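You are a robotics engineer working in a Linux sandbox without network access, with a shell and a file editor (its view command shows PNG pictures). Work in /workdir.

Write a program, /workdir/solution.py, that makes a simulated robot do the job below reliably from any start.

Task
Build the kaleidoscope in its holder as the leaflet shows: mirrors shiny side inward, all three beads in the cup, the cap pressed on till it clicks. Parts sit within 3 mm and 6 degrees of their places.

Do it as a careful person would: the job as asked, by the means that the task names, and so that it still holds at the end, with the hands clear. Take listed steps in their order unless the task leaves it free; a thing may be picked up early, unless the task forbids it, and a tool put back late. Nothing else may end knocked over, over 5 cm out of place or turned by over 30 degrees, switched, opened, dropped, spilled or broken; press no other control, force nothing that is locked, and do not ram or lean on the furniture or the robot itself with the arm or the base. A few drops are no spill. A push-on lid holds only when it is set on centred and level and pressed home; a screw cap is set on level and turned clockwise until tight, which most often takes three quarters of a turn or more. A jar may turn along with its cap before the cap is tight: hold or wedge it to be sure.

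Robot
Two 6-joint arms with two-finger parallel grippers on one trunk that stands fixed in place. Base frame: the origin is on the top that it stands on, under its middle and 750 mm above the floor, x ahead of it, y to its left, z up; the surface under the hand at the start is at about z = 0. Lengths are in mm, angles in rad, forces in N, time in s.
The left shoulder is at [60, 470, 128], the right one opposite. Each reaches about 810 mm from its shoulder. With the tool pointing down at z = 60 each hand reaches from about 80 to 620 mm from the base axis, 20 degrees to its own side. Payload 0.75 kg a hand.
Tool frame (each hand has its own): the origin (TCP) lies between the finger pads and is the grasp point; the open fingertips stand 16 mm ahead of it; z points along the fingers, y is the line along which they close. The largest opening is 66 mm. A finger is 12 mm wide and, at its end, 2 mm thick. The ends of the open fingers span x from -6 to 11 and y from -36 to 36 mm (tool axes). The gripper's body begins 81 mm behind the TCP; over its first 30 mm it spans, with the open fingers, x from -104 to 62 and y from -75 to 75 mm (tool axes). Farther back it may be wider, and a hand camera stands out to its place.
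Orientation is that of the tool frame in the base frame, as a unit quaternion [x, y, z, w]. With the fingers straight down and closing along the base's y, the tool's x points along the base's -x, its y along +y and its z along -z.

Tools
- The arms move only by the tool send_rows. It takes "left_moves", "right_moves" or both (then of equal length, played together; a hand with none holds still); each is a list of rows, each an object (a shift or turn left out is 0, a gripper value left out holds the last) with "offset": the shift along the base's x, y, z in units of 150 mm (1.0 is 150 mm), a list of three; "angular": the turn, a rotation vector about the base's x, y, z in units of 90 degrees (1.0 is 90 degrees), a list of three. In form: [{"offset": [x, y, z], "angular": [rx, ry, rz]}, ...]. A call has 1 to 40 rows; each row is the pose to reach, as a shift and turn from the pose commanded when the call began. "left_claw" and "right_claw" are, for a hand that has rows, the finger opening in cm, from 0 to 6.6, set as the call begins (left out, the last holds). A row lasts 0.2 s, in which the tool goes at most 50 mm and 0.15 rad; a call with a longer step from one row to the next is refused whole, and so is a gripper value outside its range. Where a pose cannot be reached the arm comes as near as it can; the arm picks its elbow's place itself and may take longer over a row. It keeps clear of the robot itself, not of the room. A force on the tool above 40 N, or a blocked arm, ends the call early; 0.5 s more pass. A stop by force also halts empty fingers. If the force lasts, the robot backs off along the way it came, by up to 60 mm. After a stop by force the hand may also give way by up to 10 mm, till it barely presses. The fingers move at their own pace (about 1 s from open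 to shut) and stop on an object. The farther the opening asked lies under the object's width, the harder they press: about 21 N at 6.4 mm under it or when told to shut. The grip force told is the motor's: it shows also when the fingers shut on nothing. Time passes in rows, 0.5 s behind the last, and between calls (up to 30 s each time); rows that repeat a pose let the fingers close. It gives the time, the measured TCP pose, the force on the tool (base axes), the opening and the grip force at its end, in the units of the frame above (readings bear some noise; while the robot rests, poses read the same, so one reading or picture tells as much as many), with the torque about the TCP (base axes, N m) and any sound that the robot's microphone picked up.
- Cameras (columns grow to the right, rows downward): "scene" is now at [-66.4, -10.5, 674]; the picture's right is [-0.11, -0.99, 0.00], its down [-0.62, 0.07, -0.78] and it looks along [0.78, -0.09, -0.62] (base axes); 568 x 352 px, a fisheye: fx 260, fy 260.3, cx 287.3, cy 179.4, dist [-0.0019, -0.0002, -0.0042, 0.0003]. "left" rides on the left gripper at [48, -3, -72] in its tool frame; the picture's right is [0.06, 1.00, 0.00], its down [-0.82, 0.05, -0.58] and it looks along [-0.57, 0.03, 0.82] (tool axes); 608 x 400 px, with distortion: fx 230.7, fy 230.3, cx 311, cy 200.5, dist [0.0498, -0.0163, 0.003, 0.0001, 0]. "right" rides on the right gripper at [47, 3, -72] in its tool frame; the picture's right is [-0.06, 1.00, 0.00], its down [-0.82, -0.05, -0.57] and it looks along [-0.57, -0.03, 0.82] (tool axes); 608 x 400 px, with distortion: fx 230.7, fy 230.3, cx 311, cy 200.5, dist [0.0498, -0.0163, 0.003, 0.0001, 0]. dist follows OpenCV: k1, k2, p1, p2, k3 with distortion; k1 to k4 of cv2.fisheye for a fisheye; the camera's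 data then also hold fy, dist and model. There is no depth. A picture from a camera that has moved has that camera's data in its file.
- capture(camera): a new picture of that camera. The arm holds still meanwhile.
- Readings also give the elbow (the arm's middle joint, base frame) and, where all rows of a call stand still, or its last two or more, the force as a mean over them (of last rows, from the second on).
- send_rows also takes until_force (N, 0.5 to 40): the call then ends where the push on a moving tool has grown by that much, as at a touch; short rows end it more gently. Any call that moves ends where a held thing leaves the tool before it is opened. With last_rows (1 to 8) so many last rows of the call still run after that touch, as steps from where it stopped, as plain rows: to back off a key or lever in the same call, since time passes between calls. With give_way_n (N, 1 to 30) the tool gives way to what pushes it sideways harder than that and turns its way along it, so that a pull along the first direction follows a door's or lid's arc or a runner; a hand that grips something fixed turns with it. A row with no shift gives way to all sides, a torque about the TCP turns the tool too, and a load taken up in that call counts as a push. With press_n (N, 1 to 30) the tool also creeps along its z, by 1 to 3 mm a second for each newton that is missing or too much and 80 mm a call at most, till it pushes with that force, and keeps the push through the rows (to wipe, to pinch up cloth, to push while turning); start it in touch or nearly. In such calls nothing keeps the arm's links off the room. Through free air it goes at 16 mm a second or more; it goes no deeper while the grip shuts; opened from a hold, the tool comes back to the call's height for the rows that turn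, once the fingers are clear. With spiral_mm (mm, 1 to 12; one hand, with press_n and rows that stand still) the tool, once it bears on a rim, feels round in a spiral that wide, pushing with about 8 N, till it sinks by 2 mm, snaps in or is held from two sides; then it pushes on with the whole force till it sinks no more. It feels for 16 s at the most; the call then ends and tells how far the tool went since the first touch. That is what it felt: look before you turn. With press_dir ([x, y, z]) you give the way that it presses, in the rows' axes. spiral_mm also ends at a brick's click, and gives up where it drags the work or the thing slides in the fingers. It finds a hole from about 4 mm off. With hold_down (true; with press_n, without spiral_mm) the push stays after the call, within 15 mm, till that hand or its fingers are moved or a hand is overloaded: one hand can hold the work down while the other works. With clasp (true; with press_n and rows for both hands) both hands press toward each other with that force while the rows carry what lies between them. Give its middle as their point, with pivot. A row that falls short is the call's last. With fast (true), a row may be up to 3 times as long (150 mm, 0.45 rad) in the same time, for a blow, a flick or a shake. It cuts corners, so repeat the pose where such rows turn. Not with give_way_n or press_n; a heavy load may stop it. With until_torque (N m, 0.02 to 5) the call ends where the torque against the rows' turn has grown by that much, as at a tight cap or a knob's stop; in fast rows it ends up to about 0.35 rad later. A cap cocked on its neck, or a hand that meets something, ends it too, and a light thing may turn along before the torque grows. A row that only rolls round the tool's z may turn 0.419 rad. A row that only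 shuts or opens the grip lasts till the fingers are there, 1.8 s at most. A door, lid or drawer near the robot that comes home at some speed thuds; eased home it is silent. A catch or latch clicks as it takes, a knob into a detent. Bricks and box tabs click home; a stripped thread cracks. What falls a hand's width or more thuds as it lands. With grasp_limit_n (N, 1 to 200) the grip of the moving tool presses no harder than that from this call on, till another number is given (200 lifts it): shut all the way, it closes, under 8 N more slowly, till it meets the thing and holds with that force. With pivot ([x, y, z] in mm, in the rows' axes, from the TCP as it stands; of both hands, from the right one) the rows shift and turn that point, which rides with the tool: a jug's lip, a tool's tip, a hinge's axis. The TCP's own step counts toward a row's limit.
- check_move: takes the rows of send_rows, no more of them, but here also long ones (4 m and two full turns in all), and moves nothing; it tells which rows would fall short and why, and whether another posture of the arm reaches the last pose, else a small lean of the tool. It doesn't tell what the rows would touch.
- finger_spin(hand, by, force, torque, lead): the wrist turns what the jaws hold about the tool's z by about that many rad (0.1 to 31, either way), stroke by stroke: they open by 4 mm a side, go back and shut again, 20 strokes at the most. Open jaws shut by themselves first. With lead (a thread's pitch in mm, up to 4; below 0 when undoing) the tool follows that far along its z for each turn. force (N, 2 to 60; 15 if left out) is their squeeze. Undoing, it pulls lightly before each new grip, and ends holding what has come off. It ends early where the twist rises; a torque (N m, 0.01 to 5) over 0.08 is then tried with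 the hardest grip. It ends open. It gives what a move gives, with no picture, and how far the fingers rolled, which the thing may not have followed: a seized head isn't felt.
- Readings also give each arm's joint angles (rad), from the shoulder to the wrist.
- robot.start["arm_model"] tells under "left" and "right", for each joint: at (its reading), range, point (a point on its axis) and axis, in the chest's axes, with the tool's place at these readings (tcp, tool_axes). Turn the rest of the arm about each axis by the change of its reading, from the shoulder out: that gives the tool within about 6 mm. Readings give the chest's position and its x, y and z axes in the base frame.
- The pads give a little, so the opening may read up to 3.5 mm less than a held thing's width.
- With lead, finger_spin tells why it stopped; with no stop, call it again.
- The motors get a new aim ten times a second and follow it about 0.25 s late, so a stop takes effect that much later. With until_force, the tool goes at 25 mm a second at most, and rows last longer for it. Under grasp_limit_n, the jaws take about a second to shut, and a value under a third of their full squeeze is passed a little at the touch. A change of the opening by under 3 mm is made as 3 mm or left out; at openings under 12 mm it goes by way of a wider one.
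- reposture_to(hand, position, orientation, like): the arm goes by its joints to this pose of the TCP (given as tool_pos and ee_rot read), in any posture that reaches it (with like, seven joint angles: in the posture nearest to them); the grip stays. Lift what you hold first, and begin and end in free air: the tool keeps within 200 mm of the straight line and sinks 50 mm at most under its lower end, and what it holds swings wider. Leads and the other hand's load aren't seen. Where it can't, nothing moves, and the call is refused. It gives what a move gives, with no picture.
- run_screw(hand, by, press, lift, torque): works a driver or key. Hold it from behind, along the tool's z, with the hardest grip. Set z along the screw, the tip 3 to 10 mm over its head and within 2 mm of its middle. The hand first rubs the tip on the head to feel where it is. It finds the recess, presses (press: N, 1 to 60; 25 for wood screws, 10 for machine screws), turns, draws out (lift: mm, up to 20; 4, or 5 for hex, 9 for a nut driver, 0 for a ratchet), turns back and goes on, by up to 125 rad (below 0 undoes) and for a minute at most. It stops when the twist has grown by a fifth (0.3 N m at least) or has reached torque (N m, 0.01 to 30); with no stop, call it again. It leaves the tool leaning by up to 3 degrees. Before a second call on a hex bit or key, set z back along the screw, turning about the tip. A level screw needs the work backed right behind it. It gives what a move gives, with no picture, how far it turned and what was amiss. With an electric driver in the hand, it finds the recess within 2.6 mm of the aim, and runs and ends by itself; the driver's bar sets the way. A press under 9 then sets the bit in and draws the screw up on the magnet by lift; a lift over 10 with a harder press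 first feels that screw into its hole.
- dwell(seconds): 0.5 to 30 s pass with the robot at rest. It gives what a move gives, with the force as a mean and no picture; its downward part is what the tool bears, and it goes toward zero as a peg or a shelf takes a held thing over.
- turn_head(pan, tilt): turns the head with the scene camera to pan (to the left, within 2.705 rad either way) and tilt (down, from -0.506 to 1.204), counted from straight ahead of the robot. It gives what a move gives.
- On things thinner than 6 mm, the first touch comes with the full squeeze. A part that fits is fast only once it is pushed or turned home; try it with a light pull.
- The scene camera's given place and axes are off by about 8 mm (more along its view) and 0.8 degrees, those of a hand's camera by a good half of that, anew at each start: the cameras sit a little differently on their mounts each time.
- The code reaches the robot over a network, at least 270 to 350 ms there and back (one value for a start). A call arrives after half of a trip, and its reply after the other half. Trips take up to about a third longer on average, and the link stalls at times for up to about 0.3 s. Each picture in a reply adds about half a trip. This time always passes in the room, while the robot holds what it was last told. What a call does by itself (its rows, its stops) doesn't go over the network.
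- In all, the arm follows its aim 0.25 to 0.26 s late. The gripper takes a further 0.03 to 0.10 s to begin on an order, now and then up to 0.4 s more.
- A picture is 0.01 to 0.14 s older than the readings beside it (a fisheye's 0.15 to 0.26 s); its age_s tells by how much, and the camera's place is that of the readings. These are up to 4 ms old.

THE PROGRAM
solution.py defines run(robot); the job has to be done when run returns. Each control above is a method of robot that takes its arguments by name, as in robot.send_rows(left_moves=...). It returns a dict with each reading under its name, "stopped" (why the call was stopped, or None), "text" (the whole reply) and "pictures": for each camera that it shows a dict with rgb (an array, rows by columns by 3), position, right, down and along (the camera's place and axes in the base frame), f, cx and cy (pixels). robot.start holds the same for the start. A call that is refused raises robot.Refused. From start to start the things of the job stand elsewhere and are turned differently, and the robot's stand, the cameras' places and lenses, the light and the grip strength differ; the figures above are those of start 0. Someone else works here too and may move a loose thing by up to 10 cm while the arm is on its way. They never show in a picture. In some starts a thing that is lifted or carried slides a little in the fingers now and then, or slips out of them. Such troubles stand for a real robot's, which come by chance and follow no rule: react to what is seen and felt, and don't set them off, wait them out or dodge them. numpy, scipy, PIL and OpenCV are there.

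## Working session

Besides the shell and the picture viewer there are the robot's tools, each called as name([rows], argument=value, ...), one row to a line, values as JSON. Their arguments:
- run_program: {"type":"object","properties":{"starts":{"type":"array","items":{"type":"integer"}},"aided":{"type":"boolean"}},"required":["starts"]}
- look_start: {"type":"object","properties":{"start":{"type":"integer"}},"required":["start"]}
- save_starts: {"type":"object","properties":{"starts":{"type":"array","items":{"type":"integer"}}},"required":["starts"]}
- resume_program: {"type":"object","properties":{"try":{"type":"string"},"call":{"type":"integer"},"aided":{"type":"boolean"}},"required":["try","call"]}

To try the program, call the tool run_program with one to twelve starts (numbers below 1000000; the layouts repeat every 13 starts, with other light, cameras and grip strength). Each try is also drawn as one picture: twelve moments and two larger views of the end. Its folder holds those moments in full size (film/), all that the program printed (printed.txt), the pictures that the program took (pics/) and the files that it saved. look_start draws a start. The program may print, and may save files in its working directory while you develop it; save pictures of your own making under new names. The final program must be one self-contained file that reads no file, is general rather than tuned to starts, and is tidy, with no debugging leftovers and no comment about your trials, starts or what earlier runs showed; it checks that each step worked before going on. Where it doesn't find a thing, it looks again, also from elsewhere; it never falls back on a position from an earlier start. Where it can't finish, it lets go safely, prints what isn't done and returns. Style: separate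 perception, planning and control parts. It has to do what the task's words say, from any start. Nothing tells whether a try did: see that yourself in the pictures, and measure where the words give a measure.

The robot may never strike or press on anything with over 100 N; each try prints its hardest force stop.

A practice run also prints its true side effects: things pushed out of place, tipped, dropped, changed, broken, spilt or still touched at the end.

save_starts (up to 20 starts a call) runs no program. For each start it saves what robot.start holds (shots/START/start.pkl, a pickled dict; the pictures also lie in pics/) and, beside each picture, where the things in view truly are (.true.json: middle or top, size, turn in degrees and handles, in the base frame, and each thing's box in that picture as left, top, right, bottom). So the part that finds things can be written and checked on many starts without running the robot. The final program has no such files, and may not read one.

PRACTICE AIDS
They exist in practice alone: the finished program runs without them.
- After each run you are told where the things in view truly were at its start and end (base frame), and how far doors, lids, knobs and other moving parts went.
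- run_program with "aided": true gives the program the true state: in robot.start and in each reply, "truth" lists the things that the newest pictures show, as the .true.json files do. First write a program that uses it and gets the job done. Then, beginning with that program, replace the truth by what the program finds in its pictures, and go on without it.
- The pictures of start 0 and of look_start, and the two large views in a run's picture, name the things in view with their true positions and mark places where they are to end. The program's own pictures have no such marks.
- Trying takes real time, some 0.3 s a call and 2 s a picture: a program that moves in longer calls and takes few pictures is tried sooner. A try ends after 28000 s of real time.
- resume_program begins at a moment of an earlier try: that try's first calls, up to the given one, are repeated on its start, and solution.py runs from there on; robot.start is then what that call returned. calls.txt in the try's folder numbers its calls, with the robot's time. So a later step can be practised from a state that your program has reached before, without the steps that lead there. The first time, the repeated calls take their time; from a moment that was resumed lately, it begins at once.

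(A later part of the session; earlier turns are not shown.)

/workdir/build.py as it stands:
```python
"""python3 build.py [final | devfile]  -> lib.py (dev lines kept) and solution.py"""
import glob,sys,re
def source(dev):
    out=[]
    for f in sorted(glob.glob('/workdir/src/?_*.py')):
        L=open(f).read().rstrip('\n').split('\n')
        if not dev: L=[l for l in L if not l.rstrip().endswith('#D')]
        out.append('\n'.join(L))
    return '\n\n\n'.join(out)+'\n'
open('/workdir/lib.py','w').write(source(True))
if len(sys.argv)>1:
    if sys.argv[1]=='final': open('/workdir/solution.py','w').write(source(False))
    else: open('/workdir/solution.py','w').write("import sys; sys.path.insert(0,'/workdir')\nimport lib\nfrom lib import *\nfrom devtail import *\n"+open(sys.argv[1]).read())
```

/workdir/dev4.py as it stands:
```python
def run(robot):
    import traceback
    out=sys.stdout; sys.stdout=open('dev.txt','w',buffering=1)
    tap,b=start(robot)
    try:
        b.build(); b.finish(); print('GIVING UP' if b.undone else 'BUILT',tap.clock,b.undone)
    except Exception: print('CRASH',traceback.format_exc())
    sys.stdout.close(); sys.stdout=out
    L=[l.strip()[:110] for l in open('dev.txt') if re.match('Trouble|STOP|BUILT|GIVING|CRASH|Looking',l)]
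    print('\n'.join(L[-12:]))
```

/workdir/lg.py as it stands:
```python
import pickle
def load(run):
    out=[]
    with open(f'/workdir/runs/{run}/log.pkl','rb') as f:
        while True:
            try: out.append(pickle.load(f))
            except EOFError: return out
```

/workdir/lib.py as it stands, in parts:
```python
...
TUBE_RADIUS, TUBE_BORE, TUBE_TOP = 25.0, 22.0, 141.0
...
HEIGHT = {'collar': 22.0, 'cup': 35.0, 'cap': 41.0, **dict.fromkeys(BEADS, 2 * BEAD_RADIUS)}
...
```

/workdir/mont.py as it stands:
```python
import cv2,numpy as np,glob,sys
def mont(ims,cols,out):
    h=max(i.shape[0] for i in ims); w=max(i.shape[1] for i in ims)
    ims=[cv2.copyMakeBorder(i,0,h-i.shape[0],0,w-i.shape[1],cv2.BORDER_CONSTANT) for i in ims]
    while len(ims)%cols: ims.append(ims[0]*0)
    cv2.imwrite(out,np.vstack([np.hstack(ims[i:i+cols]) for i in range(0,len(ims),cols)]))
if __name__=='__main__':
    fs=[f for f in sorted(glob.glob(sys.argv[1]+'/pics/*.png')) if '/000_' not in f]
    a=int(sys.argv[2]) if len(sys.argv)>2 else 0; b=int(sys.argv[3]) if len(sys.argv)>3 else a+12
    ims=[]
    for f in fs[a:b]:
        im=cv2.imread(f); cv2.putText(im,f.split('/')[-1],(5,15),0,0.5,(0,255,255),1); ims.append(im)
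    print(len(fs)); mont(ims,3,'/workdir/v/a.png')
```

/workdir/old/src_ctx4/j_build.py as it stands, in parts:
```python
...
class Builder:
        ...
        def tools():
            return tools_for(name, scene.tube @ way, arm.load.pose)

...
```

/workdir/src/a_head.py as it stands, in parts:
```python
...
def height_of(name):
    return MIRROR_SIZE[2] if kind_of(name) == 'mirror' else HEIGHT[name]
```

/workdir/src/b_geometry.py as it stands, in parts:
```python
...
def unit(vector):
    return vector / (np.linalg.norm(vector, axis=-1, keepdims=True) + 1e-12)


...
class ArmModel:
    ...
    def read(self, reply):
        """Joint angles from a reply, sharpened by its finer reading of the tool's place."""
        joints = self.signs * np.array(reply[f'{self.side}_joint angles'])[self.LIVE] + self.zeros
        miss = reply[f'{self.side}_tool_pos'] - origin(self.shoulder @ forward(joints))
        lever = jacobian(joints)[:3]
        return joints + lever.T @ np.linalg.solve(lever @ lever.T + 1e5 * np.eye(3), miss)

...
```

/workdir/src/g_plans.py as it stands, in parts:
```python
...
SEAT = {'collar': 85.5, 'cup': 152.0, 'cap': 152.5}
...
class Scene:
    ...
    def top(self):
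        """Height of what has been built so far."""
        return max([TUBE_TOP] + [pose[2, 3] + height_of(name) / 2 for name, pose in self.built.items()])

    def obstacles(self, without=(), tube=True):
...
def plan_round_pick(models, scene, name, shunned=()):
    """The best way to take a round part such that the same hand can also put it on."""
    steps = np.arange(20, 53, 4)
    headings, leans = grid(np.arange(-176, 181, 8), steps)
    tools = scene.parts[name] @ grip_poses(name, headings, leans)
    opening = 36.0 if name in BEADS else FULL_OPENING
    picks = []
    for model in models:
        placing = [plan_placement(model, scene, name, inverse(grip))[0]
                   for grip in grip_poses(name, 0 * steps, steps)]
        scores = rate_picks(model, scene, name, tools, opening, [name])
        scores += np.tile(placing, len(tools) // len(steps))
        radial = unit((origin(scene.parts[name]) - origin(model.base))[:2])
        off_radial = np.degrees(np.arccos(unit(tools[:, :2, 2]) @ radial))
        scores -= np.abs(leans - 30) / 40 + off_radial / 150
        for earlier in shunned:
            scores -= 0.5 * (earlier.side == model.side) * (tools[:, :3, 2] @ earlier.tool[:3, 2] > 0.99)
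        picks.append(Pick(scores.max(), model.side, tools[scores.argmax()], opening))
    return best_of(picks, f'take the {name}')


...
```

```bash
cd /workdir && python3 - <<'E'
p='src/g_plans.py'; s=open(p).read()
s=s.replace("""        return max([TUBE_TOP] + [pose[2, 3] + height_of(name) / 2 for name, pose in self.built.items()])
""","""        tops = [pose[2, 3] + HEIGHT[name] / 2 for name, pose in self.built.items() if name in SEAT]
        return max(TUBE_TOP, *tops, 0)
""").replace("max(TUBE_TOP, *tops, 0)","max([TUBE_TOP, *tops])")
s=s.replace("np.degrees(np.arccos(unit(tools[:, :2, 2]) @ radial))","np.degrees(np.arccos(np.clip(unit(tools[:, :2, 2]) @ radial, -1, 1)))")
open(p,'w').write(s)
E
python3 build.py dev4.py && python3 -c "import lib" && cat src/f_space.py src/b_geometry.py
```

```text
# ======================================================================================
# Planning: free space and routes
# ======================================================================================
# An arm is a set of balls, each with the gap that it needs. A clearance is the smallest
# ratio of true gap to needed gap: 1 is comfortable, 0 is a touch.

Obstacle = namedtuple('Obstacle', 'pose half round')
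Load = namedtuple('Load', 'name pose')

# x, y (outward from the pad), z, radius, needed gap
FINGER_BALLS = np.array([[3.4 + x, y, z, radius, need]
                         for spread, y, z, radius, need in ((4, 1, 15, 1.3, 3), (5, 2.2, 10, 2.4, 3),
                                                            (6, 4, 3, 4, 4), (7.5, 6, -7, 6.5, 4),
                                                            (9.5, 9, -20, 9.5, 5), (16, 11, -38, 13, 6),
                                                            (16, 12, -58, 15, 8))
                         for x in (-spread, 0, spread)])
BODY_BALLS = np.array([[x, y, -88, 18, 12] for x in (-15, 20) for y in range(-60, 61, 24)]
                      + [[49, y, -77, 20, 9] for y in (-12, 12)]
                      + [[x, 0, -104, 30, 12] for x in (-80, -45)]
                      + [[0, 0, z, 38, 12] for z in (-125, -160, -200)], float)
UPPER_ARM_BALLS = np.array([[0, 0, z, 30, 15] for z in range(90, 301, 35)], float)
FOREARM_BALLS = np.array([[x, 0, 0, 34, 15] for x in range(0, 281, 40)], float)
FINGERTIPS = 18
TRAVEL_GAP = 18.0
JOINT_LEVERS = np.array([600.0, 600.0, 450.0, 200.0, 230.0, 110.0])


def hand_balls(opening):
    fingers = (FINGER_BALLS + [0, opening / 2, 0, 0, 0])[:, None] * [[1] * 5, [1, -1, 1, 1, 1]]
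    return np.vstack([fingers.reshape(-1, 5), BODY_BALLS])


def part_shape(name, pose):
    if name in MIRRORS:
        return Obstacle(pose, MIRROR_SIZE / 2, False)
    return Obstacle(pose, np.array([RADIUS[name], RADIUS[name], HEIGHT[name] / 2]), True)


def load_balls(load):
    half = part_shape(*load).half
    radius = np.clip(half.min(), 6, 11)
    axes = [np.linspace(-inner, inner, int(2 * inner / radius / 1.5) + 2)
            for inner in np.maximum(half - radius, 0)]
    points = np.unique(np.column_stack(grid(*axes)), axis=0)
    return np.column_stack([place(load.pose, points), np.tile([radius, 3], (len(points), 1))])


def upright_cylinder(x, y, radius, top):
    return Obstacle(shift([x, y, top / 2]), np.array([radius, radius, top / 2]), True)


def gaps(points, obstacle):
    """Signed distances from points to an obstacle."""
    local = np.abs((points - origin(obstacle.pose)) @ obstacle.pose[:3, :3])
    if obstacle.round:
        local = np.stack([np.hypot(local[..., 0], local[..., 1]), local[..., 2]], -1)
    beyond = local - (obstacle.half[1:] if obstacle.round else obstacle.half)
    return np.linalg.norm(np.maximum(beyond, 0), axis=-1) + np.minimum(beyond.max(-1), 0)


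def arm_balls(model, joints, opening, load=None):
    """Centres (... x n x 3), radii and needed gaps of an arm's balls."""
    frames = model.frames(joints)
    hand = hand_balls(opening) if load is None else np.vstack([hand_balls(opening), load_balls(load)])
    groups = ((6, hand), (2, FOREARM_BALLS), (1, UPPER_ARM_BALLS))
    centres = [place(frames[..., link, :, :], balls[:, :3]) for link, balls in groups]
    sizes = np.vstack([balls[:, 3:] for _, balls in groups])
    return np.concatenate(centres, -2), sizes[:, 0], sizes[:, 1]


class Space:
    """Where one arm may be, with a given opening and load, among obstacles and the other arm."""

    ARM_TO_ARM = 40.0

    def __init__(self, model, obstacles, opening, load=None, other_arm=None):
        self.model, self.obstacles, self.opening, self.load = model, obstacles, opening, load
        self.other_arm = other_arm

    def clearance(self, joints, least_need=0.0):
        """Clearances of postures (n x 6).

        With a least need the arm is on the move: it keeps above any loose part, wherever that
        may have been put. Otherwise its fingertips may touch the board.
        """
        valid = ~np.isnan(joints).any(-1)
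        result = np.full(valid.shape, -np.inf)
        if not valid.any():
            return result
        centres, radii, needs = arm_balls(self.model, joints[valid], self.opening, self.load)
        nearest = centres[..., 2] - BOARD_TOP
        if least_need:
            nearest -= max(HEIGHT.values()) - 8
        else:
            nearest[:, :FINGERTIPS] = np.inf
        for obstacle in self.obstacles:
            nearest = np.minimum(nearest, gaps(centres, obstacle))
        result[valid] = ((nearest - radii) / np.maximum(needs, least_need)).min(1)
        if self.other_arm is not None:
            theirs, their_radii = self.other_arm[0][::2], self.other_arm[1][::2]
            apart = np.linalg.norm(centres[:, ::2, None] - theirs, axis=-1)
            apart = (apart - radii[::2, None] - their_radii).min((1, 2))
            result[valid] = np.minimum(result[valid], apart / self.ARM_TO_ARM)
        return result

    def route(self, start, goal):
        """Corners of the shortest free path found between two postures, or None."""
        nodes = np.vstack([start, goal, self.detours(start, goal)])
        ends = self.clearance(nodes[:2], TRAVEL_GAP)
        lengths = np.linalg.norm((nodes[:, None] - nodes) * JOINT_LEVERS, axis=2)
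        vias = range(2, len(nodes))
        paths = [(0, 1), *((0, i, 1) for i in vias),
                 *((0, i, j, 1) for i, j in itertools.permutations(vias, 2))]
        paths.sort(key=lambda path: lengths[path[:-1], path[1:]].sum() + 40 * len(path))
        known = {}

        def free(i, j):
            if (i, j) not in known:
                known[i, j] = self.passable(nodes[i], nodes[j], nodes[:2], ends)
            return known[i, j]

        for path in paths:
            legs = list(zip(path, path[1:]))
            if free(*legs[0]) and free(*legs[-1]) and all(free(*leg) for leg in legs):
                return nodes[list(path)]
            if len(known) > 600:
                break
        return None

    def passable(self, first, last, ends, end_clearances):
        """Whether a leg is clear; near the path's ends it need only be as clear as they are."""
        count = int(np.linalg.norm((last - first) * JOINT_LEVERS) / 12) + 3
        joints = np.linspace(first, last, count)
        away = np.linalg.norm((joints[:, None] - ends) * JOINT_LEVERS, axis=2)
        wanted = np.minimum(1, (end_clearances - 0.15 + away / 250).min(1))
        if self.load is not None and self.load.name not in BEADS:
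            tilts = tilt_of(self.model.tool(np.vstack([ends, joints])) @ self.load.pose)
            if tilts[2:].max() > tilts[:2].max() + 25:
                return False
        return bool((self.clearance(joints, TRAVEL_GAP) >= wanted).all())

    def detours(self, start, goal):
        """Clear postures above, behind and between two postures."""
        tools = self.model.tool(np.array([start, goal]))
        poses = []
        for tool in tools:
            homeward = unit((origin(self.model.base) - origin(tool)) * [1, 1, 0])
            poses += [shift(up * Z + back * homeward) @ tool
                      for up in (0, 30, 70, 130, 200) for back in (0, 50, 120) if up or back]
        random = np.random.default_rng(0)
        headings = np.degrees(np.arctan2(tools[:, 1, 2], tools[:, 0, 2]))
        leans = 180 - tilt_of(tools)
        for _ in range(120):
            share = random.uniform()
            spot = share * origin(tools[0]) + (1 - share) * origin(tools[1]) + random.normal(0, 70, 3)
            spot[2] = random.uniform(180, 400)
            heading = np.dot([share, 1 - share], headings) + random.normal(0, 15)
            poses.append(shift(spot) @ pointing(heading, np.dot([share, 1 - share], leans)))
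        joints = self.model.solve(np.array(poses))
        return joints[self.clearance(joints, TRAVEL_GAP) > 1][:70]
# ======================================================================================
# Geometry and kinematics
# ======================================================================================

X, Y, Z = np.eye(3)


def unit(vector):
    return vector / (np.linalg.norm(vector, axis=-1, keepdims=True) + 1e-12)


def ramp(value, low, high):
    """Goes from 0 at low to 1 at high."""
    return np.clip((value - low) / (high - low), 0, 1)


def shift(offset):
    offset = np.asarray(offset, float)
    pose = np.tile(np.eye(4), offset.shape[:-1] + (1, 1))
    pose[..., :3, 3] = offset
    return pose


def about(axis, angle):
    """The turn about the coordinate axis of that number."""
    cos, sin = np.cos(angle), np.sin(angle)
    pose = np.tile(np.eye(4), np.shape(angle) + (1, 1))
    i, j = (axis + 1) % 3, (axis + 2) % 3
    pose[..., i, i], pose[..., i, j], pose[..., j, i], pose[..., j, j] = cos, -sin, sin, cos
    return pose


def yawed(degrees):
    return about(2, np.radians(degrees))


def from_twist(twist):
    """The pose of a shift and a rotation vector."""
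    twist = np.asarray(twist, float)
    pose = shift(twist[..., :3])
    turn = Rotation.from_rotvec(twist[..., 3:].reshape(-1, 3)).as_matrix()
    pose[..., :3, :3] = turn.reshape(twist.shape[:-1] + (3, 3))
    return pose


def to_twist(pose):
    turn = Rotation.from_matrix(pose[..., :3, :3].reshape(-1, 3, 3)).as_rotvec()
    return np.concatenate([pose[..., :3, 3], turn.reshape(pose.shape[:-2] + (3,))], -1)


def inverse(pose):
    return np.linalg.inv(pose)


def place(pose, points):
    """Carries points (n x 3) by one pose or by many."""
    return points @ np.swapaxes(pose[..., :3, :3], -1, -2) + pose[..., None, :3, 3]


def origin(pose):
    return pose[..., :3, 3]


def tilt_of(pose):
    """Degrees between a pose's z and the vertical."""
    return np.degrees(np.arccos(np.clip(pose[..., 2, 2], -1, 1)))


def pointing(heading, lean, roll=0.0):
    """Turn of a tool whose fingers lean from straight down toward a heading (degrees)."""
    return yawed(heading) @ about(1, np.pi - np.radians(lean)) @ yawed(roll)


def grid(*axes):
    """All combinations of the values, one array for each axis."""
    return [values.ravel() for values in np.meshgrid(*axes, indexing='ij')]


JOINT_AXES = (2, 1, 1, 0, 1, 0)
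UPPER_ARM, FOREARM, HAND = np.array([59.55, 0.0, 300.0]), 300.0, 199.7
LINK_SHIFTS = shift([0 * X, 0 * X, UPPER_ARM, 0 * X, FOREARM * X, 0 * X])
WRIST_TO_TOOL = shift(HAND * X) @ about(1, np.pi / 2)
STRAIGHT_ELBOW = -np.arctan2(UPPER_ARM[2], UPPER_ARM[0])
LINK_WEIGHTS = np.array([0.0, 7.8, 4.9, 2.9, 2.0, 6.9])


def link_frames(joints):
    """The frames of the six links and of the tool, seen from the shoulder."""
    frames, frame = [], np.eye(4)
    for i, axis in enumerate(JOINT_AXES):
        frame = frame @ LINK_SHIFTS[i] @ about(axis, joints[..., i])
        frames.append(frame)
    return np.stack(frames + [frame @ WRIST_TO_TOOL], -3)


def forward(joints):
    return link_frames(joints)[..., -1, :, :]


def joint_axes(frames):
    return np.stack([frames[..., i, :3, axis] for i, axis in enumerate(JOINT_AXES)], -2)


def jacobian(joints, point=None):
    """Shift of a point on the tool and turn of the tool for each joint (6 x 6)."""
    frames = link_frames(joints)
    spot = origin(frames[-1]) if point is None else place(frames[-1], point[None])[0]
    axes = joint_axes(frames)
    return np.vstack([np.cross(axes, spot - origin(frames[:6])).T, axes.T])


def gravity_torques(joints):
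    """The arm's weight on each joint, in N m."""
    frames = link_frames(joints)
    points = origin(frames)
    middles = (points[..., :-1, :] + points[..., 1:, :]) / 2
    beyond = np.triu(np.ones((6, 6))) * LINK_WEIGHTS
    moments = beyond @ middles - beyond.sum(1)[:, None] * points[..., :6, :]
    return (np.cross(moments, -Z) * joint_axes(frames)).sum(-1) / 1000


def backward(pose):
    """Joint angles for a tool pose, elbow up and wrist bent down; NaN out of reach."""
    wrist = origin(pose) - HAND * pose[..., :3, 2]
    upper, span = np.linalg.norm(UPPER_ARM), np.linalg.norm(wrist, axis=-1)
    rise = np.arcsin(wrist[..., 2] / span)
    with np.errstate(invalid='ignore'):
        at_shoulder = np.arccos((upper ** 2 + span ** 2 - FOREARM ** 2) / (2 * upper * span))
        at_wrist = np.arccos((FOREARM ** 2 + span ** 2 - upper ** 2) / (2 * FOREARM * span))
    waist = np.arctan2(wrist[..., 1], wrist[..., 0])
    shoulder = -STRAIGHT_ELBOW - rise - at_shoulder
    elbow = at_wrist - rise - shoulder
    rest = about(1, -shoulder - elbow) @ about(2, -waist) @ pose @ about(1, -np.pi / 2)
    return np.stack([waist, shoulder, elbow,
                     np.arctan2(rest[..., 1, 0], -rest[..., 2, 0]),
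                     np.arccos(np.clip(rest[..., 0, 0], -1, 1)),
                     np.arctan2(rest[..., 0, 1], rest[..., 0, 2])], -1)


def camera_pose(picture):
    """The pose that a picture gives for its camera: x right, y down, z along the view."""
    pose = shift(picture['position'])
    axes = np.column_stack([picture['right'], picture['down'], picture['along']])
    pose[:3, :3] = Rotation.from_matrix(axes).as_matrix()
    return pose


class ArmModel:
    """One arm's kinematics, with the errors that make its true pose differ from the reading."""

    LIVE = [0, 1, 3, 4, 5, 6]
    BASE, OFFSETS, FLEX, MOUNT, LENS = (slice(0, 6), slice(6, 12), slice(12, 18),
                                        slice(18, 24), slice(24, 27))
    SPREAD = np.array([12, 12, 3, 0.008, 0.008, 0.02,
                       0.012, 0.012, 0.012, 0.045, 0.045, 0.045,
                       1e-6, 0.004, 0.005, 0.01, 0.012, 1e-6,
                       4, 4, 4, 0.006, 0.006, 0.006,
                       0.004, 0.7, 0.7])

    def __init__(self, start, side):
        data = start['arm_model'][side]
        self.side = side
        self.shoulder = shift(np.array(start['chest position']) + data['point'][1])
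        tool = shift(np.array(data['tcp']) - data['point'][1])
        tool[:3, :3] = Rotation.from_matrix(np.transpose(data['tool_axes'])).as_matrix()
        joints = backward(tool)
        given_axes = np.array(data['axis'])[self.LIVE]
        self.signs = np.sign((joint_axes(link_frames(joints)) * given_axes).sum(1))
        self.zeros = joints - self.signs * np.array(data['at'])[self.LIVE]
        ranges = self.signs[:, None] * np.array(data['range'])[self.LIVE] + self.zeros[:, None]
        self.low = np.maximum(ranges.min(1) + 0.03, [-2, -2, STRAIGHT_ELBOW + 0.2, -1.9, 0.3, -4])
        self.high = np.minimum(ranges.max(1) - 0.03, [2, 2, 2, 1.9, 3, 4])
        tool = self.shoulder @ forward(self.read(start))
        self.given_mount = inverse(tool) @ camera_pose(start['pictures'][side])
        self.base = self.shoulder
        self.errors = np.zeros(len(self.SPREAD))

    def read(self, reply):
        """Joint angles from a reply, sharpened by its finer reading of the tool's place."""
        joints = self.signs * np.array(reply[f'{self.side}_joint angles'])[self.LIVE] + self.zeros
        miss = reply[f'{self.side}_tool_pos'] - origin(self.shoulder @ forward(joints))
        lever = jacobian(joints)[:3]
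        return joints + lever.T @ np.linalg.solve(lever @ lever.T + 1e5 * np.eye(3), miss)

    def read_picture(self, picture):
        """Joint angles at which a picture of this arm's camera was taken."""
        return backward(inverse(self.shoulder) @ camera_pose(picture) @ inverse(self.given_mount))

    def as_read(self, joints):
        return [float(angle) for angle in np.insert((joints - self.zeros) * self.signs, 2, 0)]

    def bend(self, joints, errors):
        return errors[..., self.OFFSETS] + errors[..., self.FLEX] * gravity_torques(joints)

    def frames(self, joints):
        """True poses of the links and the tool."""
        base = self.base @ from_twist(self.errors[self.BASE])
        return base @ link_frames(joints + self.bend(joints, self.errors))

    def tool(self, joints):
        return self.frames(joints)[..., -1, :, :]

    def mount(self, errors=None):
        """True pose of the camera on the tool."""
        errors = self.errors if errors is None else errors
        return self.given_mount @ from_twist(errors[..., self.MOUNT])

    def camera(self, joints, errors=None):
        errors = self.errors if errors is None else errors
        base = self.base @ from_twist(errors[..., self.BASE])
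        return base @ forward(joints + self.bend(joints, errors)) @ self.mount(errors)

    def solve(self, pose):
        """Joint readings at which the tool truly has this pose; NaN where there are none."""
        true = backward(inverse(self.base @ from_twist(self.errors[self.BASE])) @ pose)
        joints = true - self.bend(true - self.errors[self.OFFSETS], self.errors)
        with np.errstate(invalid='ignore'):
            within = ((joints >= self.low) & (joints <= self.high)).all(-1)
        return np.where(within[..., None], joints, np.nan)

    def room(self, joints):
        """Radians left to the nearest joint limit."""
        return np.minimum(joints - self.low, self.high - joints).min(-1)
```

run_program(starts=[46,47,48,49,50,51,52,53,54,55,56,57], aided=true)

```text
start 46: the program ran to its end; ended at 1121 s after 612 calls; force stops 0; side effects: none; picture: runs/020_start46/film.png
truly, at the start (base frame, mm): mirror strip middle [459.0, -245.0, 67.0], turned 90.0 degrees; mirror strip middle [459.0, -305.0, 67.0], turned 90.0 degrees; mirror strip middle [459.0, -365.0, 67.0], turned 90.0 degrees; grip collar middle [518.0, -333.0, 20.0], turned 88.0 degrees; bead cup middle [427.0, 54.0, 27.0], turned 21.0 degrees; glass bead middle [648.0, -137.0, 17.0], turned -89.0 degrees; glass bead middle [608.0, 240.0, 17.0], turned -106.0 degrees; glass bead middle [503.0, 109.0, 17.0], turned 48.0 degrees; end cap middle [472.0, 233.0, 30.0], turned 10.0 degrees; kaleidoscope leaflet middle [171.0, -96.0, 133.0], turned 88.0 degrees; kaleidoscope tube middle [470.0, -75.0, 75.0], turned 90.0 degrees; kaleidoscope board middle [530.0, -75.0, 22.0], turned 90.0 degrees
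truly, at the end (base frame, mm): grip collar middle [470.0, -76.0, 86.0], turned 68.0 degrees; end cap middle [469.0, -76.0, 153.0], turned -65.0 degrees; kaleidoscope tube middle [469.0, -76.0, 75.0], turned 88.0 degrees; kaleidoscope leaflet middle [171.0, -96.0, 133.0], turned 88.0 degrees; kaleidoscope board middle [530.0, -76.0, 22.0], turned 90.0 degrees
Trouble: the cap has not clicked.
Trouble: the cap has not clicked.
Trouble: the cap has not clicked.
Trouble: the cap has not clicked.
Trouble: the cap has not clicked.
Trouble: the cap has not clicked.
Trouble: the cap has not clicked.
Trouble: the cap has not clicked.
Trouble: the cap has not clicked.
Trouble: the cap has not clicked.
GIVING UP 1121.0 ['cap', 'click']

start 47: the program ran to its end; ended at 857 s after 479 calls; force stops 0; side effects: none; picture: runs/020_start47/film.png
truly, at the start (base frame, mm): mirror strip middle [459.0, -145.0, 67.0], turned 90.0 degrees; mirror strip middle [459.0, -205.0, 67.0], turned 90.0 degrees; mirror strip middle [459.0, -265.0, 67.0], turned 90.0 degrees; grip collar middle [594.0, 19.0, 20.0], turned -130.0 degrees; bead cup middle [399.0, -27.0, 27.0], turned -100.0 degrees; glass bead middle [583.0, 321.0, 17.0], turned 52.0 degrees; glass bead middle [582.0, 253.0, 17.0], turned -170.0 degrees; glass bead middle [543.0, 138.0, 17.0], turned -149.0 degrees; end cap middle [465.0, 219.0, 30.0], turned -64.0 degrees; kaleidoscope leaflet middle [213.0, 25.0, 133.0], turned 87.0 degrees; kaleidoscope tube middle [470.0, 25.0, 75.0], turned 90.0 degrees; kaleidoscope board middle [530.0, 25.0, 22.0], turned 90.0 degrees
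truly, at the end (base frame, mm): grip collar middle [470.0, 26.0, 86.0], turned -165.0 degrees; end cap middle [470.0, 25.0, 152.0], turned -124.0 degrees; kaleidoscope tube middle [470.0, 25.0, 75.0], turned 89.0 degrees
Trouble: the first mirror did not go on freely.
BUILT 856.9 []

start 48: the program ran to its end; ended at 778 s after 421 calls; force stops 0; side effects: none; picture: runs/020_start48/film.png
truly, at the start (base frame, mm): mirror strip middle [459.0, -145.0, 67.0], turned 90.0 degrees; mirror strip middle [459.0, -205.0, 67.0], turned 90.0 degrees; mirror strip middle [459.0, -265.0, 67.0], turned 90.0 degrees; grip collar middle [638.0, -167.0, 20.0], turned -60.0 degrees; bead cup middle [457.0, 382.0, 27.0], turned 97.0 degrees; glass bead middle [594.0, 75.0, 17.0], turned -153.0 degrees; glass bead middle [518.0, 298.0, 17.0], turned 165.0 degrees; glass bead middle [580.0, 359.0, 17.0], turned 82.0 degrees; end cap middle [361.0, 86.0, 30.0], turned 3.0 degrees; kaleidoscope leaflet middle [182.0, -65.0, 133.0], turned 87.0 degrees; kaleidoscope tube middle [470.0, 25.0, 75.0], turned 90.0 degrees; kaleidoscope board middle [530.0, 25.0, 22.0], turned 90.0 degrees
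truly, at the end (base frame, mm): grip collar middle [470.0, 26.0, 86.0], turned -46.0 degrees; end cap middle [470.0, 25.0, 152.0], turned 23.0 degrees; kaleidoscope leaflet middle [182.0, -65.0, 133.0], turned 87.0 degrees; kaleidoscope tube middle [470.0, 25.0, 75.0], turned 90.0 degrees
BUILT 777.6 []

start 49: the program ran to its end; ended at 767 s after 422 calls; force stops 0; side effects: none; picture: runs/020_start49/film.png
truly, at the start (base frame, mm): mirror strip middle [459.0, -145.0, 67.0], turned 90.0 degrees; mirror strip middle [459.0, -205.0, 67.0], turned 90.0 degrees; mirror strip middle [459.0, -265.0, 67.0], turned 90.0 degrees; grip collar middle [610.0, -1.0, 20.0], turned 25.0 degrees; bead cup middle [340.0, 266.0, 22.0], turned 92.0 degrees; glass bead middle [535.0, -72.0, 17.0], turned 16.0 degrees; glass bead middle [615.0, 69.0, 17.0], turned 72.0 degrees; glass bead middle [516.0, 241.0, 17.0], turned 148.0 degrees; end cap middle [392.0, 103.0, 30.0], turned 103.0 degrees; kaleidoscope leaflet middle [184.0, -32.0, 133.0], turned 91.0 degrees; kaleidoscope tube middle [470.0, 25.0, 75.0], turned 90.0 degrees; kaleidoscope board middle [530.0, 25.0, 22.0], turned 90.0 degrees
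truly, at the end (base frame, mm): grip collar middle [470.0, 26.0, 86.0], turned 7.0 degrees; end cap middle [470.0, 25.0, 152.0], turned 79.0 degrees; kaleidoscope tube middle [470.0, 25.0, 75.0], turned 91.0 degrees
BUILT 767.3 []

start 50: the program ran to its end; ended at 1044 s after 625 calls; force stops 0; side effects: none; picture: runs/020_start50/film.png
truly, at the start (base frame, mm): mirror strip middle [459.0, -195.0, 67.0], turned 90.0 degrees; mirror strip middle [459.0, -255.0, 67.0], turned 90.0 degrees; mirror strip middle [459.0, -315.0, 67.0], turned 90.0 degrees; grip collar middle [529.0, -130.0, 20.0], turned -171.0 degrees; bead cup middle [392.0, -38.0, 27.0], turned -141.0 degrees; glass bead middle [601.0, 297.0, 17.0], turned -39.0 degrees; glass bead middle [501.0, 132.0, 17.0], turned 13.0 degrees; glass bead middle [584.0, -24.0, 17.0], turned 150.0 degrees; end cap middle [343.0, 213.0, 26.0], turned -107.0 degrees; kaleidoscope leaflet middle [175.0, -18.0, 133.0], turned 86.0 degrees; kaleidoscope tube middle [470.0, -25.0, 75.0], turned 90.0 degrees; kaleidoscope board middle [530.0, -25.0, 22.0], turned 90.0 degrees
truly, at the end (base frame, mm): grip collar middle [468.0, -26.0, 86.0], turned 151.0 degrees; end cap middle [469.0, -26.0, 153.0], turned -69.0 degrees; kaleidoscope tube middle [469.0, -26.0, 75.0], turned 89.0 degrees
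Trouble: the cap has not clicked.
Trouble: the cap has not clicked.
Trouble: the cap has not clicked.
Trouble: the cap has not clicked.
Trouble: the cap has not clicked.
Trouble: the cap has not clicked.
Trouble: the cap has not clicked.
Trouble: the cap has not clicked.
Trouble: the cap has not clicked.
Trouble: the cap has not clicked.
GIVING UP 1044.3 ['cap', 'click']

start 51: the program ran to its end; ended at 802 s after 432 calls; force stops 0; side effects: none; picture: runs/020_start51/film.png
truly, at the start (base frame, mm): mirror strip middle [459.0, -145.0, 67.0], turned 90.0 degrees; mirror strip middle [459.0, -205.0, 67.0], turned 90.0 degrees; mirror strip middle [459.0, -265.0, 67.0], turned 90.0 degrees; grip collar middle [585.0, 96.0, 20.0], turned -2.0 degrees; bead cup middle [394.0, 80.0, 27.0], turned -144.0 degrees; glass bead middle [641.0, 168.0, 17.0], turned -44.0 degrees; end cap middle [462.0, 319.0, 30.0], turned 175.0 degrees; kaleidoscope tube middle [470.0, 25.0, 75.0], turned 90.0 degrees; kaleidoscope leaflet middle [182.0, 93.0, 133.0], turned 86.0 degrees; kaleidoscope board middle [530.0, 25.0, 22.0], turned 90.0 degrees
truly, at the end (base frame, mm): grip collar middle [470.0, 25.0, 86.0], turned -58.0 degrees; end cap middle [470.0, 25.0, 152.0], turned 85.0 degrees; kaleidoscope leaflet middle [182.0, 93.0, 133.0], turned 86.0 degrees; kaleidoscope tube middle [470.0, 25.0, 75.0], turned 89.0 degrees
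Trouble: the collar is no longer where it was.
Trouble: the collar is no longer where it was.
BUILT 801.5 []

start 52: the program ran to its end; ended at 773 s after 424 calls; force stops 0; side effects: none; picture: runs/020_start52/film.png
truly, at the start (base frame, mm): mirror strip middle [459.0, -145.0, 67.0], turned 90.0 degrees; mirror strip middle [459.0, -205.0, 67.0], turned 90.0 degrees; mirror strip middle [459.0, -265.0, 67.0], turned 90.0 degrees; grip collar middle [520.0, -96.0, 20.0], turned -171.0 degrees; bead cup middle [380.0, 118.0, 27.0], turned 119.0 degrees; glass bead middle [610.0, 32.0, 17.0], turned 141.0 degrees; glass bead middle [506.0, 178.0, 17.0], turned 41.0 degrees; glass bead middle [600.0, 71.0, 17.0], turned 56.0 degrees; end cap middle [487.0, 328.0, 30.0], turned 35.0 degrees; kaleidoscope leaflet middle [211.0, -97.0, 133.0], turned 84.0 degrees; kaleidoscope tube middle [470.0, 25.0, 75.0], turned 90.0 degrees; kaleidoscope board middle [530.0, 25.0, 22.0], turned 90.0 degrees
truly, at the end (base frame, mm): grip collar middle [469.0, 24.0, 86.0], turned -170.0 degrees; end cap middle [470.0, 25.0, 152.0], turned -30.0 degrees; kaleidoscope leaflet middle [211.0, -97.0, 133.0], turned 84.0 degrees; kaleidoscope tube middle [470.0, 25.0, 75.0], turned 90.0 degrees
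Trouble: the cup is no longer where it was.
BUILT 772.4 []

start 53: the program ran to its end; ended at 790 s after 448 calls; force stops 0; side effects: none; picture: runs/020_start53/film.png
truly, at the start (base frame, mm): mirror strip middle [459.0, -145.0, 67.0], turned 90.0 degrees; mirror strip middle [459.0, -205.0, 67.0], turned 90.0 degrees; mirror strip middle [459.0, -265.0, 67.0], turned 90.0 degrees; grip collar middle [566.0, -37.0, 20.0], turned -175.0 degrees; bead cup middle [389.0, -44.0, 27.0], turned 12.0 degrees; glass bead middle [504.0, 94.0, 17.0], turned -124.0 degrees; glass bead middle [621.0, 53.0, 17.0], turned -167.0 degrees; glass bead middle [617.0, 125.0, 17.0], turned 126.0 degrees; end cap middle [414.0, 299.0, 30.0], turned 10.0 degrees; kaleidoscope leaflet middle [212.0, 70.0, 133.0], turned 87.0 degrees; kaleidoscope tube middle [470.0, 25.0, 75.0], turned 90.0 degrees; kaleidoscope board middle [530.0, 25.0, 22.0], turned 90.0 degrees
truly, at the end (base frame, mm): grip collar middle [469.0, 25.0, 86.0], turned 142.0 degrees; end cap middle [470.0, 25.0, 152.0], turned 1.0 degrees; kaleidoscope leaflet middle [212.0, 70.0, 133.0], turned 87.0 degrees; kaleidoscope tube middle [470.0, 25.0, 75.0], turned 89.0 degrees
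BUILT 789.9 []

start 54: the program ran to its end; ended at 825 s after 456 calls; force stops 0; side effects: none; picture: runs/020_start54/film.png
truly, at the start (base frame, mm): mirror strip middle [409.0, -195.0, 67.0], turned 90.0 degrees; mirror strip middle [409.0, -255.0, 67.0], turned 90.0 degrees; mirror strip middle [409.0, -315.0, 67.0], turned 90.0 degrees; grip collar middle [522.0, -276.0, 20.0], turned 9.0 degrees; bead cup middle [329.0, -186.0, 27.0], turned -46.0 degrees; glass bead middle [484.0, 106.0, 17.0], turned -154.0 degrees; glass bead middle [519.0, 105.0, 17.0], turned -75.0 degrees; glass bead middle [525.0, -41.0, 17.0], turned -39.0 degrees; end cap middle [319.0, 311.0, 30.0], turned -131.0 degrees; kaleidoscope leaflet middle [167.0, -44.0, 133.0], turned 93.0 degrees; kaleidoscope tube middle [420.0, -25.0, 75.0], turned 90.0 degrees; kaleidoscope board middle [480.0, -25.0, 22.0], turned 90.0 degrees
truly, at the end (base frame, mm): grip collar middle [420.0, -26.0, 85.0], turned 0.0 degrees; end cap middle [420.0, -26.0, 152.0], turned -142.0 degrees; kaleidoscope tube middle [420.0, -26.0, 75.0], turned 90.0 degrees
Trouble: the cup did not go on freely.
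BUILT 824.4 []

start 55: the program ran to its end; ended at 772 s after 427 calls; force stops 0; side effects: none; picture: runs/020_start55/film.png
truly, at the start (base frame, mm): mirror strip middle [459.0, -245.0, 67.0], turned 90.0 degrees; mirror strip middle [459.0, -305.0, 67.0], turned 90.0 degrees; mirror strip middle [459.0, -365.0, 67.0], turned 90.0 degrees; grip collar middle [608.0, -199.0, 20.0], turned -168.0 degrees; bead cup middle [497.0, 65.0, 27.0], turned -98.0 degrees; glass bead middle [645.0, -80.0, 17.0], turned -118.0 degrees; glass bead middle [514.0, -171.0, 17.0], turned 133.0 degrees; end cap middle [376.0, -77.0, 30.0], turned 149.0 degrees; kaleidoscope tube middle [470.0, -75.0, 75.0], turned 90.0 degrees; kaleidoscope leaflet middle [176.0, 26.0, 133.0], turned 94.0 degrees; kaleidoscope board middle [530.0, -75.0, 22.0], turned 90.0 degrees
truly, at the end (base frame, mm): mirror strip middle [463.0, -86.0, 73.0], turned 150.0 degrees; grip collar middle [469.0, -75.0, 86.0], turned 149.0 degrees; bead cup middle [470.0, -76.0, 152.0], turned -158.0 degrees; glass bead middle [480.0, -75.0, 151.0], turned 170.0 degrees; glass bead middle [465.0, -68.0, 151.0], turned 43.0 degrees; glass bead middle [461.0, -83.0, 151.0], turned 93.0 degrees; end cap middle [470.0, -76.0, 152.0], turned 91.0 degrees; kaleidoscope tube middle [470.0, -76.0, 75.0], turned 90.0 degrees; kaleidoscope board middle [530.0, -75.0, 22.0], turned 90.0 degrees
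BUILT 771.6 []

start 56: the program ran to its end; ended at 793 s after 447 calls; force stops 0; side effects: none; picture: runs/020_start56/film.png
truly, at the start (base frame, mm): mirror strip middle [459.0, -145.0, 67.0], turned 90.0 degrees; mirror strip middle [459.0, -205.0, 67.0], turned 90.0 degrees; mirror strip middle [459.0, -265.0, 67.0], turned 90.0 degrees; grip collar middle [634.0, 73.0, 20.0], turned 118.0 degrees; bead cup middle [340.0, 175.0, 22.0], turned 169.0 degrees; glass bead middle [561.0, 52.0, 17.0], turned 66.0 degrees; glass bead middle [601.0, 183.0, 17.0], turned -150.0 degrees; glass bead middle [551.0, 345.0, 17.0], turned -95.0 degrees; end cap middle [458.0, 257.0, 30.0], turned -133.0 degrees; kaleidoscope leaflet middle [188.0, -27.0, 133.0], turned 88.0 degrees; kaleidoscope tube middle [470.0, 25.0, 75.0], turned 90.0 degrees; kaleidoscope board middle [530.0, 25.0, 22.0], turned 90.0 degrees
truly, at the end (base frame, mm): grip collar middle [469.0, 25.0, 86.0], turned 119.0 degrees; end cap middle [470.0, 25.0, 152.0], turned -119.0 degrees; kaleidoscope tube middle [470.0, 25.0, 75.0], turned 90.0 degrees
Trouble: the collar is no longer where it was.
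BUILT 792.9 []

start 57: the program ran to its end; ended at 782 s after 420 calls; force stops 0; side effects: none; picture: runs/020_start57/film.png
truly, at the start (base frame, mm): mirror strip middle [459.0, -145.0, 67.0], turned 90.0 degrees; mirror strip middle [459.0, -205.0, 67.0], turned 90.0 degrees; mirror strip middle [459.0, -265.0, 67.0], turned 90.0 degrees; grip collar middle [624.0, 32.0, 20.0], turned -22.0 degrees; bead cup middle [448.0, 318.0, 27.0], turned -156.0 degrees; glass bead middle [561.0, 329.0, 17.0], turned -90.0 degrees; glass bead middle [568.0, 132.0, 17.0], turned -6.0 degrees; end cap middle [363.0, 61.0, 30.0], turned 172.0 degrees; kaleidoscope tube middle [470.0, 25.0, 75.0], turned 90.0 degrees; kaleidoscope leaflet middle [178.0, -29.0, 133.0], turned 84.0 degrees; kaleidoscope board middle [530.0, 25.0, 22.0], turned 90.0 degrees
truly, at the end (base frame, mm): grip collar middle [470.0, 26.0, 86.0], turned -83.0 degrees; end cap middle [470.0, 25.0, 152.0], turned 179.0 degrees; kaleidoscope tube middle [470.0, 25.0, 75.0], turned 90.0 degrees
BUILT 781.4 []
```

```bash
cd /workdir; for s in 46 50; do echo == $s; awk '/mount cap/{c++} c>=1 && c<=2' runs/020_start$s/dev.txt | cut -c1-190 | head -70; done
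```

```text
== 46
[354 682s] mount cap
[354 682s] take cap left score 6.1 az 8 lean 48
   confirm cap #358 share 0.78 at [  2.7 308.9  29.1] tilt 0.6 ERR [ 0.7  0.9 -0.9] t0
    settle 0 [-0.6  0.6  0.3 -0.2  0.1  0.1]
   confirm cap #362 share 0.63 at [  2.6 308.8  29.4] tilt 0.7 ERR [ 0.6  0.8 -0.6] t0
    settle 1 [-0.4 -0.2 -0.3  0.1  0.2 -0.1]
    width 56.6
   held cap #373 share 0.98 at [  3.2 309.2  69.4] tilt 0.1 moved [ 0.5  0.1  0.5 -0.1  0.9 -0. ] ERR [0.2 1.2 0.4] t0
[373 713s] hover cap score 3.4
    settle 0 [-0.8 -1.5 -0.3 -0.2 -0.1 -0.1]
   held cap #375 share 0.93 at [  1.7   1.8 204. ] tilt 0.3 moved [-1.1  0.8  0.2 -0.1 -0.2 -0. ] ERR [ 0.7 -0.2  1. ] t1
[375 719s] watch cap
   held cap #379 share 0.44 at [  2.5   2.2 204. ] tilt 0.6 moved [-0.2  0.9  0.   0.2  0.5 -0. ] ERR [ 1.5  1.2 -0. ] t0
    settle 3 [-0.3 -0.6 -1.7 -0.1  0.1 -0.2]
[382 731s] down cap
    down 0.8 [-0.2 -0.2 -0.8 -0.1  0.   0.1] [ 4.6 -4.7  3.9]
[395 752s] inspect
   seat cap #398 share 0.95 at [ -0.5  -1.2 153.2] tilt 0.8 moved [-0.7 -0.4  0.8 -0.2 -0.9 -0. ] ERR [ 0.5 -0.2  0.2] t0
[398 761s] press
    settle 1 [-0.3  0.9  1.1  0.1 -0.2  0. ]
    settle 0 [ 0.1 -0.4  0.5  0.3 -0.  -0.1]
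    press 4 -0.1 [-3.9 -3.3 -0.4] set()
    press 7 0.1 [12.2 11.  11.9] set()
    press 10 -0.1 [-4.6 -3.7  3.5] set()
    press 13 0.1 [ 9.6 10.8 14.6] set()
    press 16 -0.1 [ 1.8  2.7 13.1] set()
    press 19 -0.1 [-2.6 -0.4 13.3] set()
    press 22 -0.0 [-8.  -6.6 13.7] set()
    press 25 0.0 [ 0.2  2.1 21.6] set()
    press 28 0.1 [ 8.5 10.  27. ] set()
Trouble: the cap has not clicked.
[418 798s] mount cap
[418 798s] inspect
   seat cap #420 share 1.00 at [ -0.9  -1.  153.8] tilt 0.7 moved [-1.1 -0.1  1.5  0.6 -0.5  0. ] ERR [0.1 0.  0.8] t0
[420 801s] press
    settle 0 [-1.   0.1  1.   0.  -0.1 -0. ]
    settle 0 [-0.7 -0.3  1.3  0.  -0.  -0.2]
    press 4 -0.1 [10.7 10.2  6.6] set()
    press 7 -0.1 [11.9 12.2 11.1] set()
    press 10 -0.2 [1.9 2.  6. ] set()
    press 13 -0.3 [10.9  8.6 14.2] set()
    press 16 -0.4 [-1.6 -2.9  9.4] set()
    press 19 -0.2 [ 2.5  1.8 14.5] set()
    press 22 -0.0 [ 1.9  1.9 18.1] set()
    press 25 -0.2 [-6.1 -6.8 15.7] set()
    press 28 0.0 [ 4.8  4.5 25.2] set()
Trouble: the cap has not clicked.
== 50
[354 634s] mount cap
[354 634s] take cap left score 6.3 az -87 lean 34
   confirm cap #360 share 0.99 at [-127.2  237.9   26.7] tilt 12.3 ERR [-0.2 -0.1  0.7] t13
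    settle 0 [-0.5  0.4  0.7  0.2  0.2  0.2]
   confirm cap #364 share 0.91 at [-127.3  237.3   26.2] tilt 12.4 ERR [-0.3 -0.7  0.2] t13
    settle 2 [ 0.3 -0.8  0.6 -0.3 -0.1 -0. ]
    width 56.2
   held cap #376 share 0.96 at [-128.   237.2   66.1] tilt 12.2 moved [-0.4 -0.8  0.3 -0.3  0.3 -0. ] ERR [-0.  -0.8  0.1] t12
[376 672s] hover cap score 3.4
    settle 0 [ 0.5 -0.8  0.  -0.2  0.  -0. ]
   held cap #378 share 0.94 at [ -1.3  -0.1 203.7] tilt 0.6 moved [-0.4  0.5  0.   0.1  0.  -0. ] ERR [-0.3 -0.1 -0.3] t1
[378 677s] watch cap
   held cap #382 share 0.52 at [ -0.3   0.1 204.8] tilt 0.9 moved [ 0.9 -0.5  1.   0.2 -0.2 -0. ] ERR [0.7 1.1 0.8] t1
    settle 7 [ 0.2  1.6 -0.8  0.4  0.1  0.3]
[390 696s] down cap
    down 0.5 [-1.4  0.7 -0.5  0.3  0.3 -0.2] [ 4.7 -4.5  3. ]
[402 714s] inspect
   seat cap #405 share 1.00 at [ -0.3  -0.  153.2] tilt 0.8 moved [-0.3  0.7  0.5 -0.9 -0.2  0. ] ERR [-0.3 -0.   0.2] t0
[405 721s] press
    settle 0 [-0.8 -0.3  0.6  0.   0.2 -0.1]
    settle 0 [-0.1 -0.7  1.1  0.1 -0.1 -0.1]
    press 4 0.0 [12.7 14.3  8.2] set()
    press 7 -0.2 [ 9.7 13.   9.3] set()
    press 10 -0.2 [1.2 0.7 7.4] set()
    press 13 -0.4 [-3.9 -4.9  6.4] set()
    press 16 -0.6 [-1.6 -2.6 12.4] set()
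    press 19 -0.5 [ 4.6  3.  17.4] set()
    press 22 -0.6 [ 4.8  4.4 20.5] set()
    press 25 -0.5 [ 8.4  9.  26.3] set()
    press 28 -0.4 [ 1.1 -1.  23.3] set()
Trouble: the cap has not clicked.
[424 755s] mount cap
[424 755s] inspect
   seat cap #426 share 0.92 at [ -1.   -1.1 153.7] tilt 0.7 moved [-0.9 -0.5  1.   0.2 -0.3 -0. ] ERR [ 0.  -0.1  0.7] t0
[426 757s] press
    settle 1 [-0.  -0.5  0.2  0.1  0.  -0.1]
    settle 0 [-0.3 -0.2  1.2  0.  -0.  -0.1]
    press 4 0.2 [-1.4 -2.   0.4] set()
    press 7 -0.1 [7.8 7.5 7.9] set()
    press 10 -0.0 [ 5.9  7.5 10.5] set()
    press 13 0.1 [ 4.   3.8 10.8] set()
    press 16 -0.2 [ 2.8  2.1 12.8] set()
    press 19 -0.5 [ 6.8  6.5 19.1] set()
    press 22 -0.5 [ 6.9  7.3 21.9] set()
    press 25 -0.6 [ 1.7 -0.8 21.6] set()
    press 28 -0.6 [-4.3 -9.5 20.7] set()
Trouble: the cap has not clicked.
```

```bash
cd /workdir && for d in runs/020_start* runs/017_start*; do echo $d $(grep -E "snap|click" $d/dev.txt 2>/dev/null | grep press | head -1) $(grep "press score\|] press" $d/dev.txt 2>/dev/null| head -1); done; cat vw.py
```

```text
runs/020_start46 [398 761s] press
runs/020_start47 press 16 1.1 [ 1.3 -2.7 13.2] {'snap'} [462 825s] press
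runs/020_start48 press 16 0.6 [-1.3 -1.2 12.4] {'snap'} [404 747s] press
runs/020_start49 press 13 1.0 [ 5.6 -6.5 12.1] {'snap'} [405 737s] press
runs/020_start50 [405 721s] press
runs/020_start51 press 13 0.9 [ 4.9 -5.9 12.8] {'snap'} [415 771s] press
runs/020_start52 press 13 0.8 [-2.3 1. 8. ] {'snap'} [408 744s] press
runs/020_start53 press 13 0.5 [ 3.5 -4.7 11.4] {'snap'} [432 761s] press
runs/020_start54 press 16 0.9 [ 1.1 2.1 12. ] {'snap'} [438 787s] press
runs/020_start55 press 16 1.0 [12.7 10.6 17.3] {'snap'} [410 740s] press
runs/020_start56 press 13 0.9 [-1.9 2.8 9. ] {'snap'} [429 762s] press
runs/020_start57 press 16 0.9 [ 9.6 -9.9 16.1] {'snap'} [402 750s] press
runs/017_start34 press 16 0.8 [-5.1 3.9 9.8] {'snap'} [573 992s] press
runs/017_start35 press 16 3.7 [ 8.4 -8.5 16.1] {'snap'} [462 805s] press
runs/017_start36 press 13 1.4 [ 1.9 -1. 11.8] {'snap'} [466 827s] press
runs/017_start37 press 16 2.0 [ 4.9 5.1 14. ] {'snap'} [498 853s] press
runs/017_start38 press 13 0.9 [ 1.7 -2. 10.6] {'snap'} [482 836s] press
runs/017_start40 press 13 0.8 [-6.5 6.3 6.4] {'snap'} [473 767s] press
runs/017_start41 press 10 1.9 [ 0.3 0.5 12.1] {'snap'} [685 1118s] press
runs/017_start42 press 16 1.7 [-6.5 -6.6 7.3] {'snap'} [446 773s] press
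runs/017_start44 press 13 1.2 [ 1.6 -3.6 11.1] {'snap'} [468 798s] press
runs/017_start45 press 13 1.0 [-4.3 3.9 7.7] {'snap'} [552 956s] press
import pickle,numpy as np,cv2
from lib import *
import lib
from lg import load
from mont import mont
np.set_printoptions(precision=1,suppress=True,linewidth=200)
_c={}
def at(run,n):
    """view n with the calibration learnt from it; state logged before it"""
    if run not in _c: _c[run]=[l for l in load(run) if l[0]=='capture']
    C=_c[run]; i=[k for k,l in enumerate(C) if l[1]==n][0]; l=C[i]; nx=C[min(i+1,len(C)-1)]
    M={m.side:m for m in pickle.loads(nx[5]['models'])}; cam=l[2]['camera']
    c=Calibration.__new__(Calibration); c.model=M[cam]
    v=c.view_of(Shot(l[3]['pictures'][cam],l[5]['opening'][cam]))
    loads={s:(x[0],M[s].tool(l[5]['joints'][s])@x[1]) for s,x in l[5]['load'].items() if x}
    truth=[dict(t,centre=np.array(t['centre'])-l[5]['O']) for t in (l[3].get('truth') or [])] if l[5]['O'] is not None else []
    return v,loads,pickle.loads(l[5]['scene']),truth
def drawn(v,name,pose,size=200,k=3,txt=''):
    px0=v.project(origin(pose)[None])[0]
    im=cv2.getRectSubPix(v.rgb,(size,size),tuple(px0)).clip(0,255).astype(np.uint8)[...,::-1]; im=cv2.resize(im,None,fx=k,fy=k,interpolation=cv2.INTER_CUBIC)
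    for e in outline_of(name)(v.eye(pose)):
        for p in (v.project(place(pose,e.points))-px0+size/2)*k: cv2.circle(im,(int(p[0]),int(p[1])),1,(255,0,255),-1)
    cv2.putText(im,txt,(5,15),0,0.5,(0,255,255),1); return im
```

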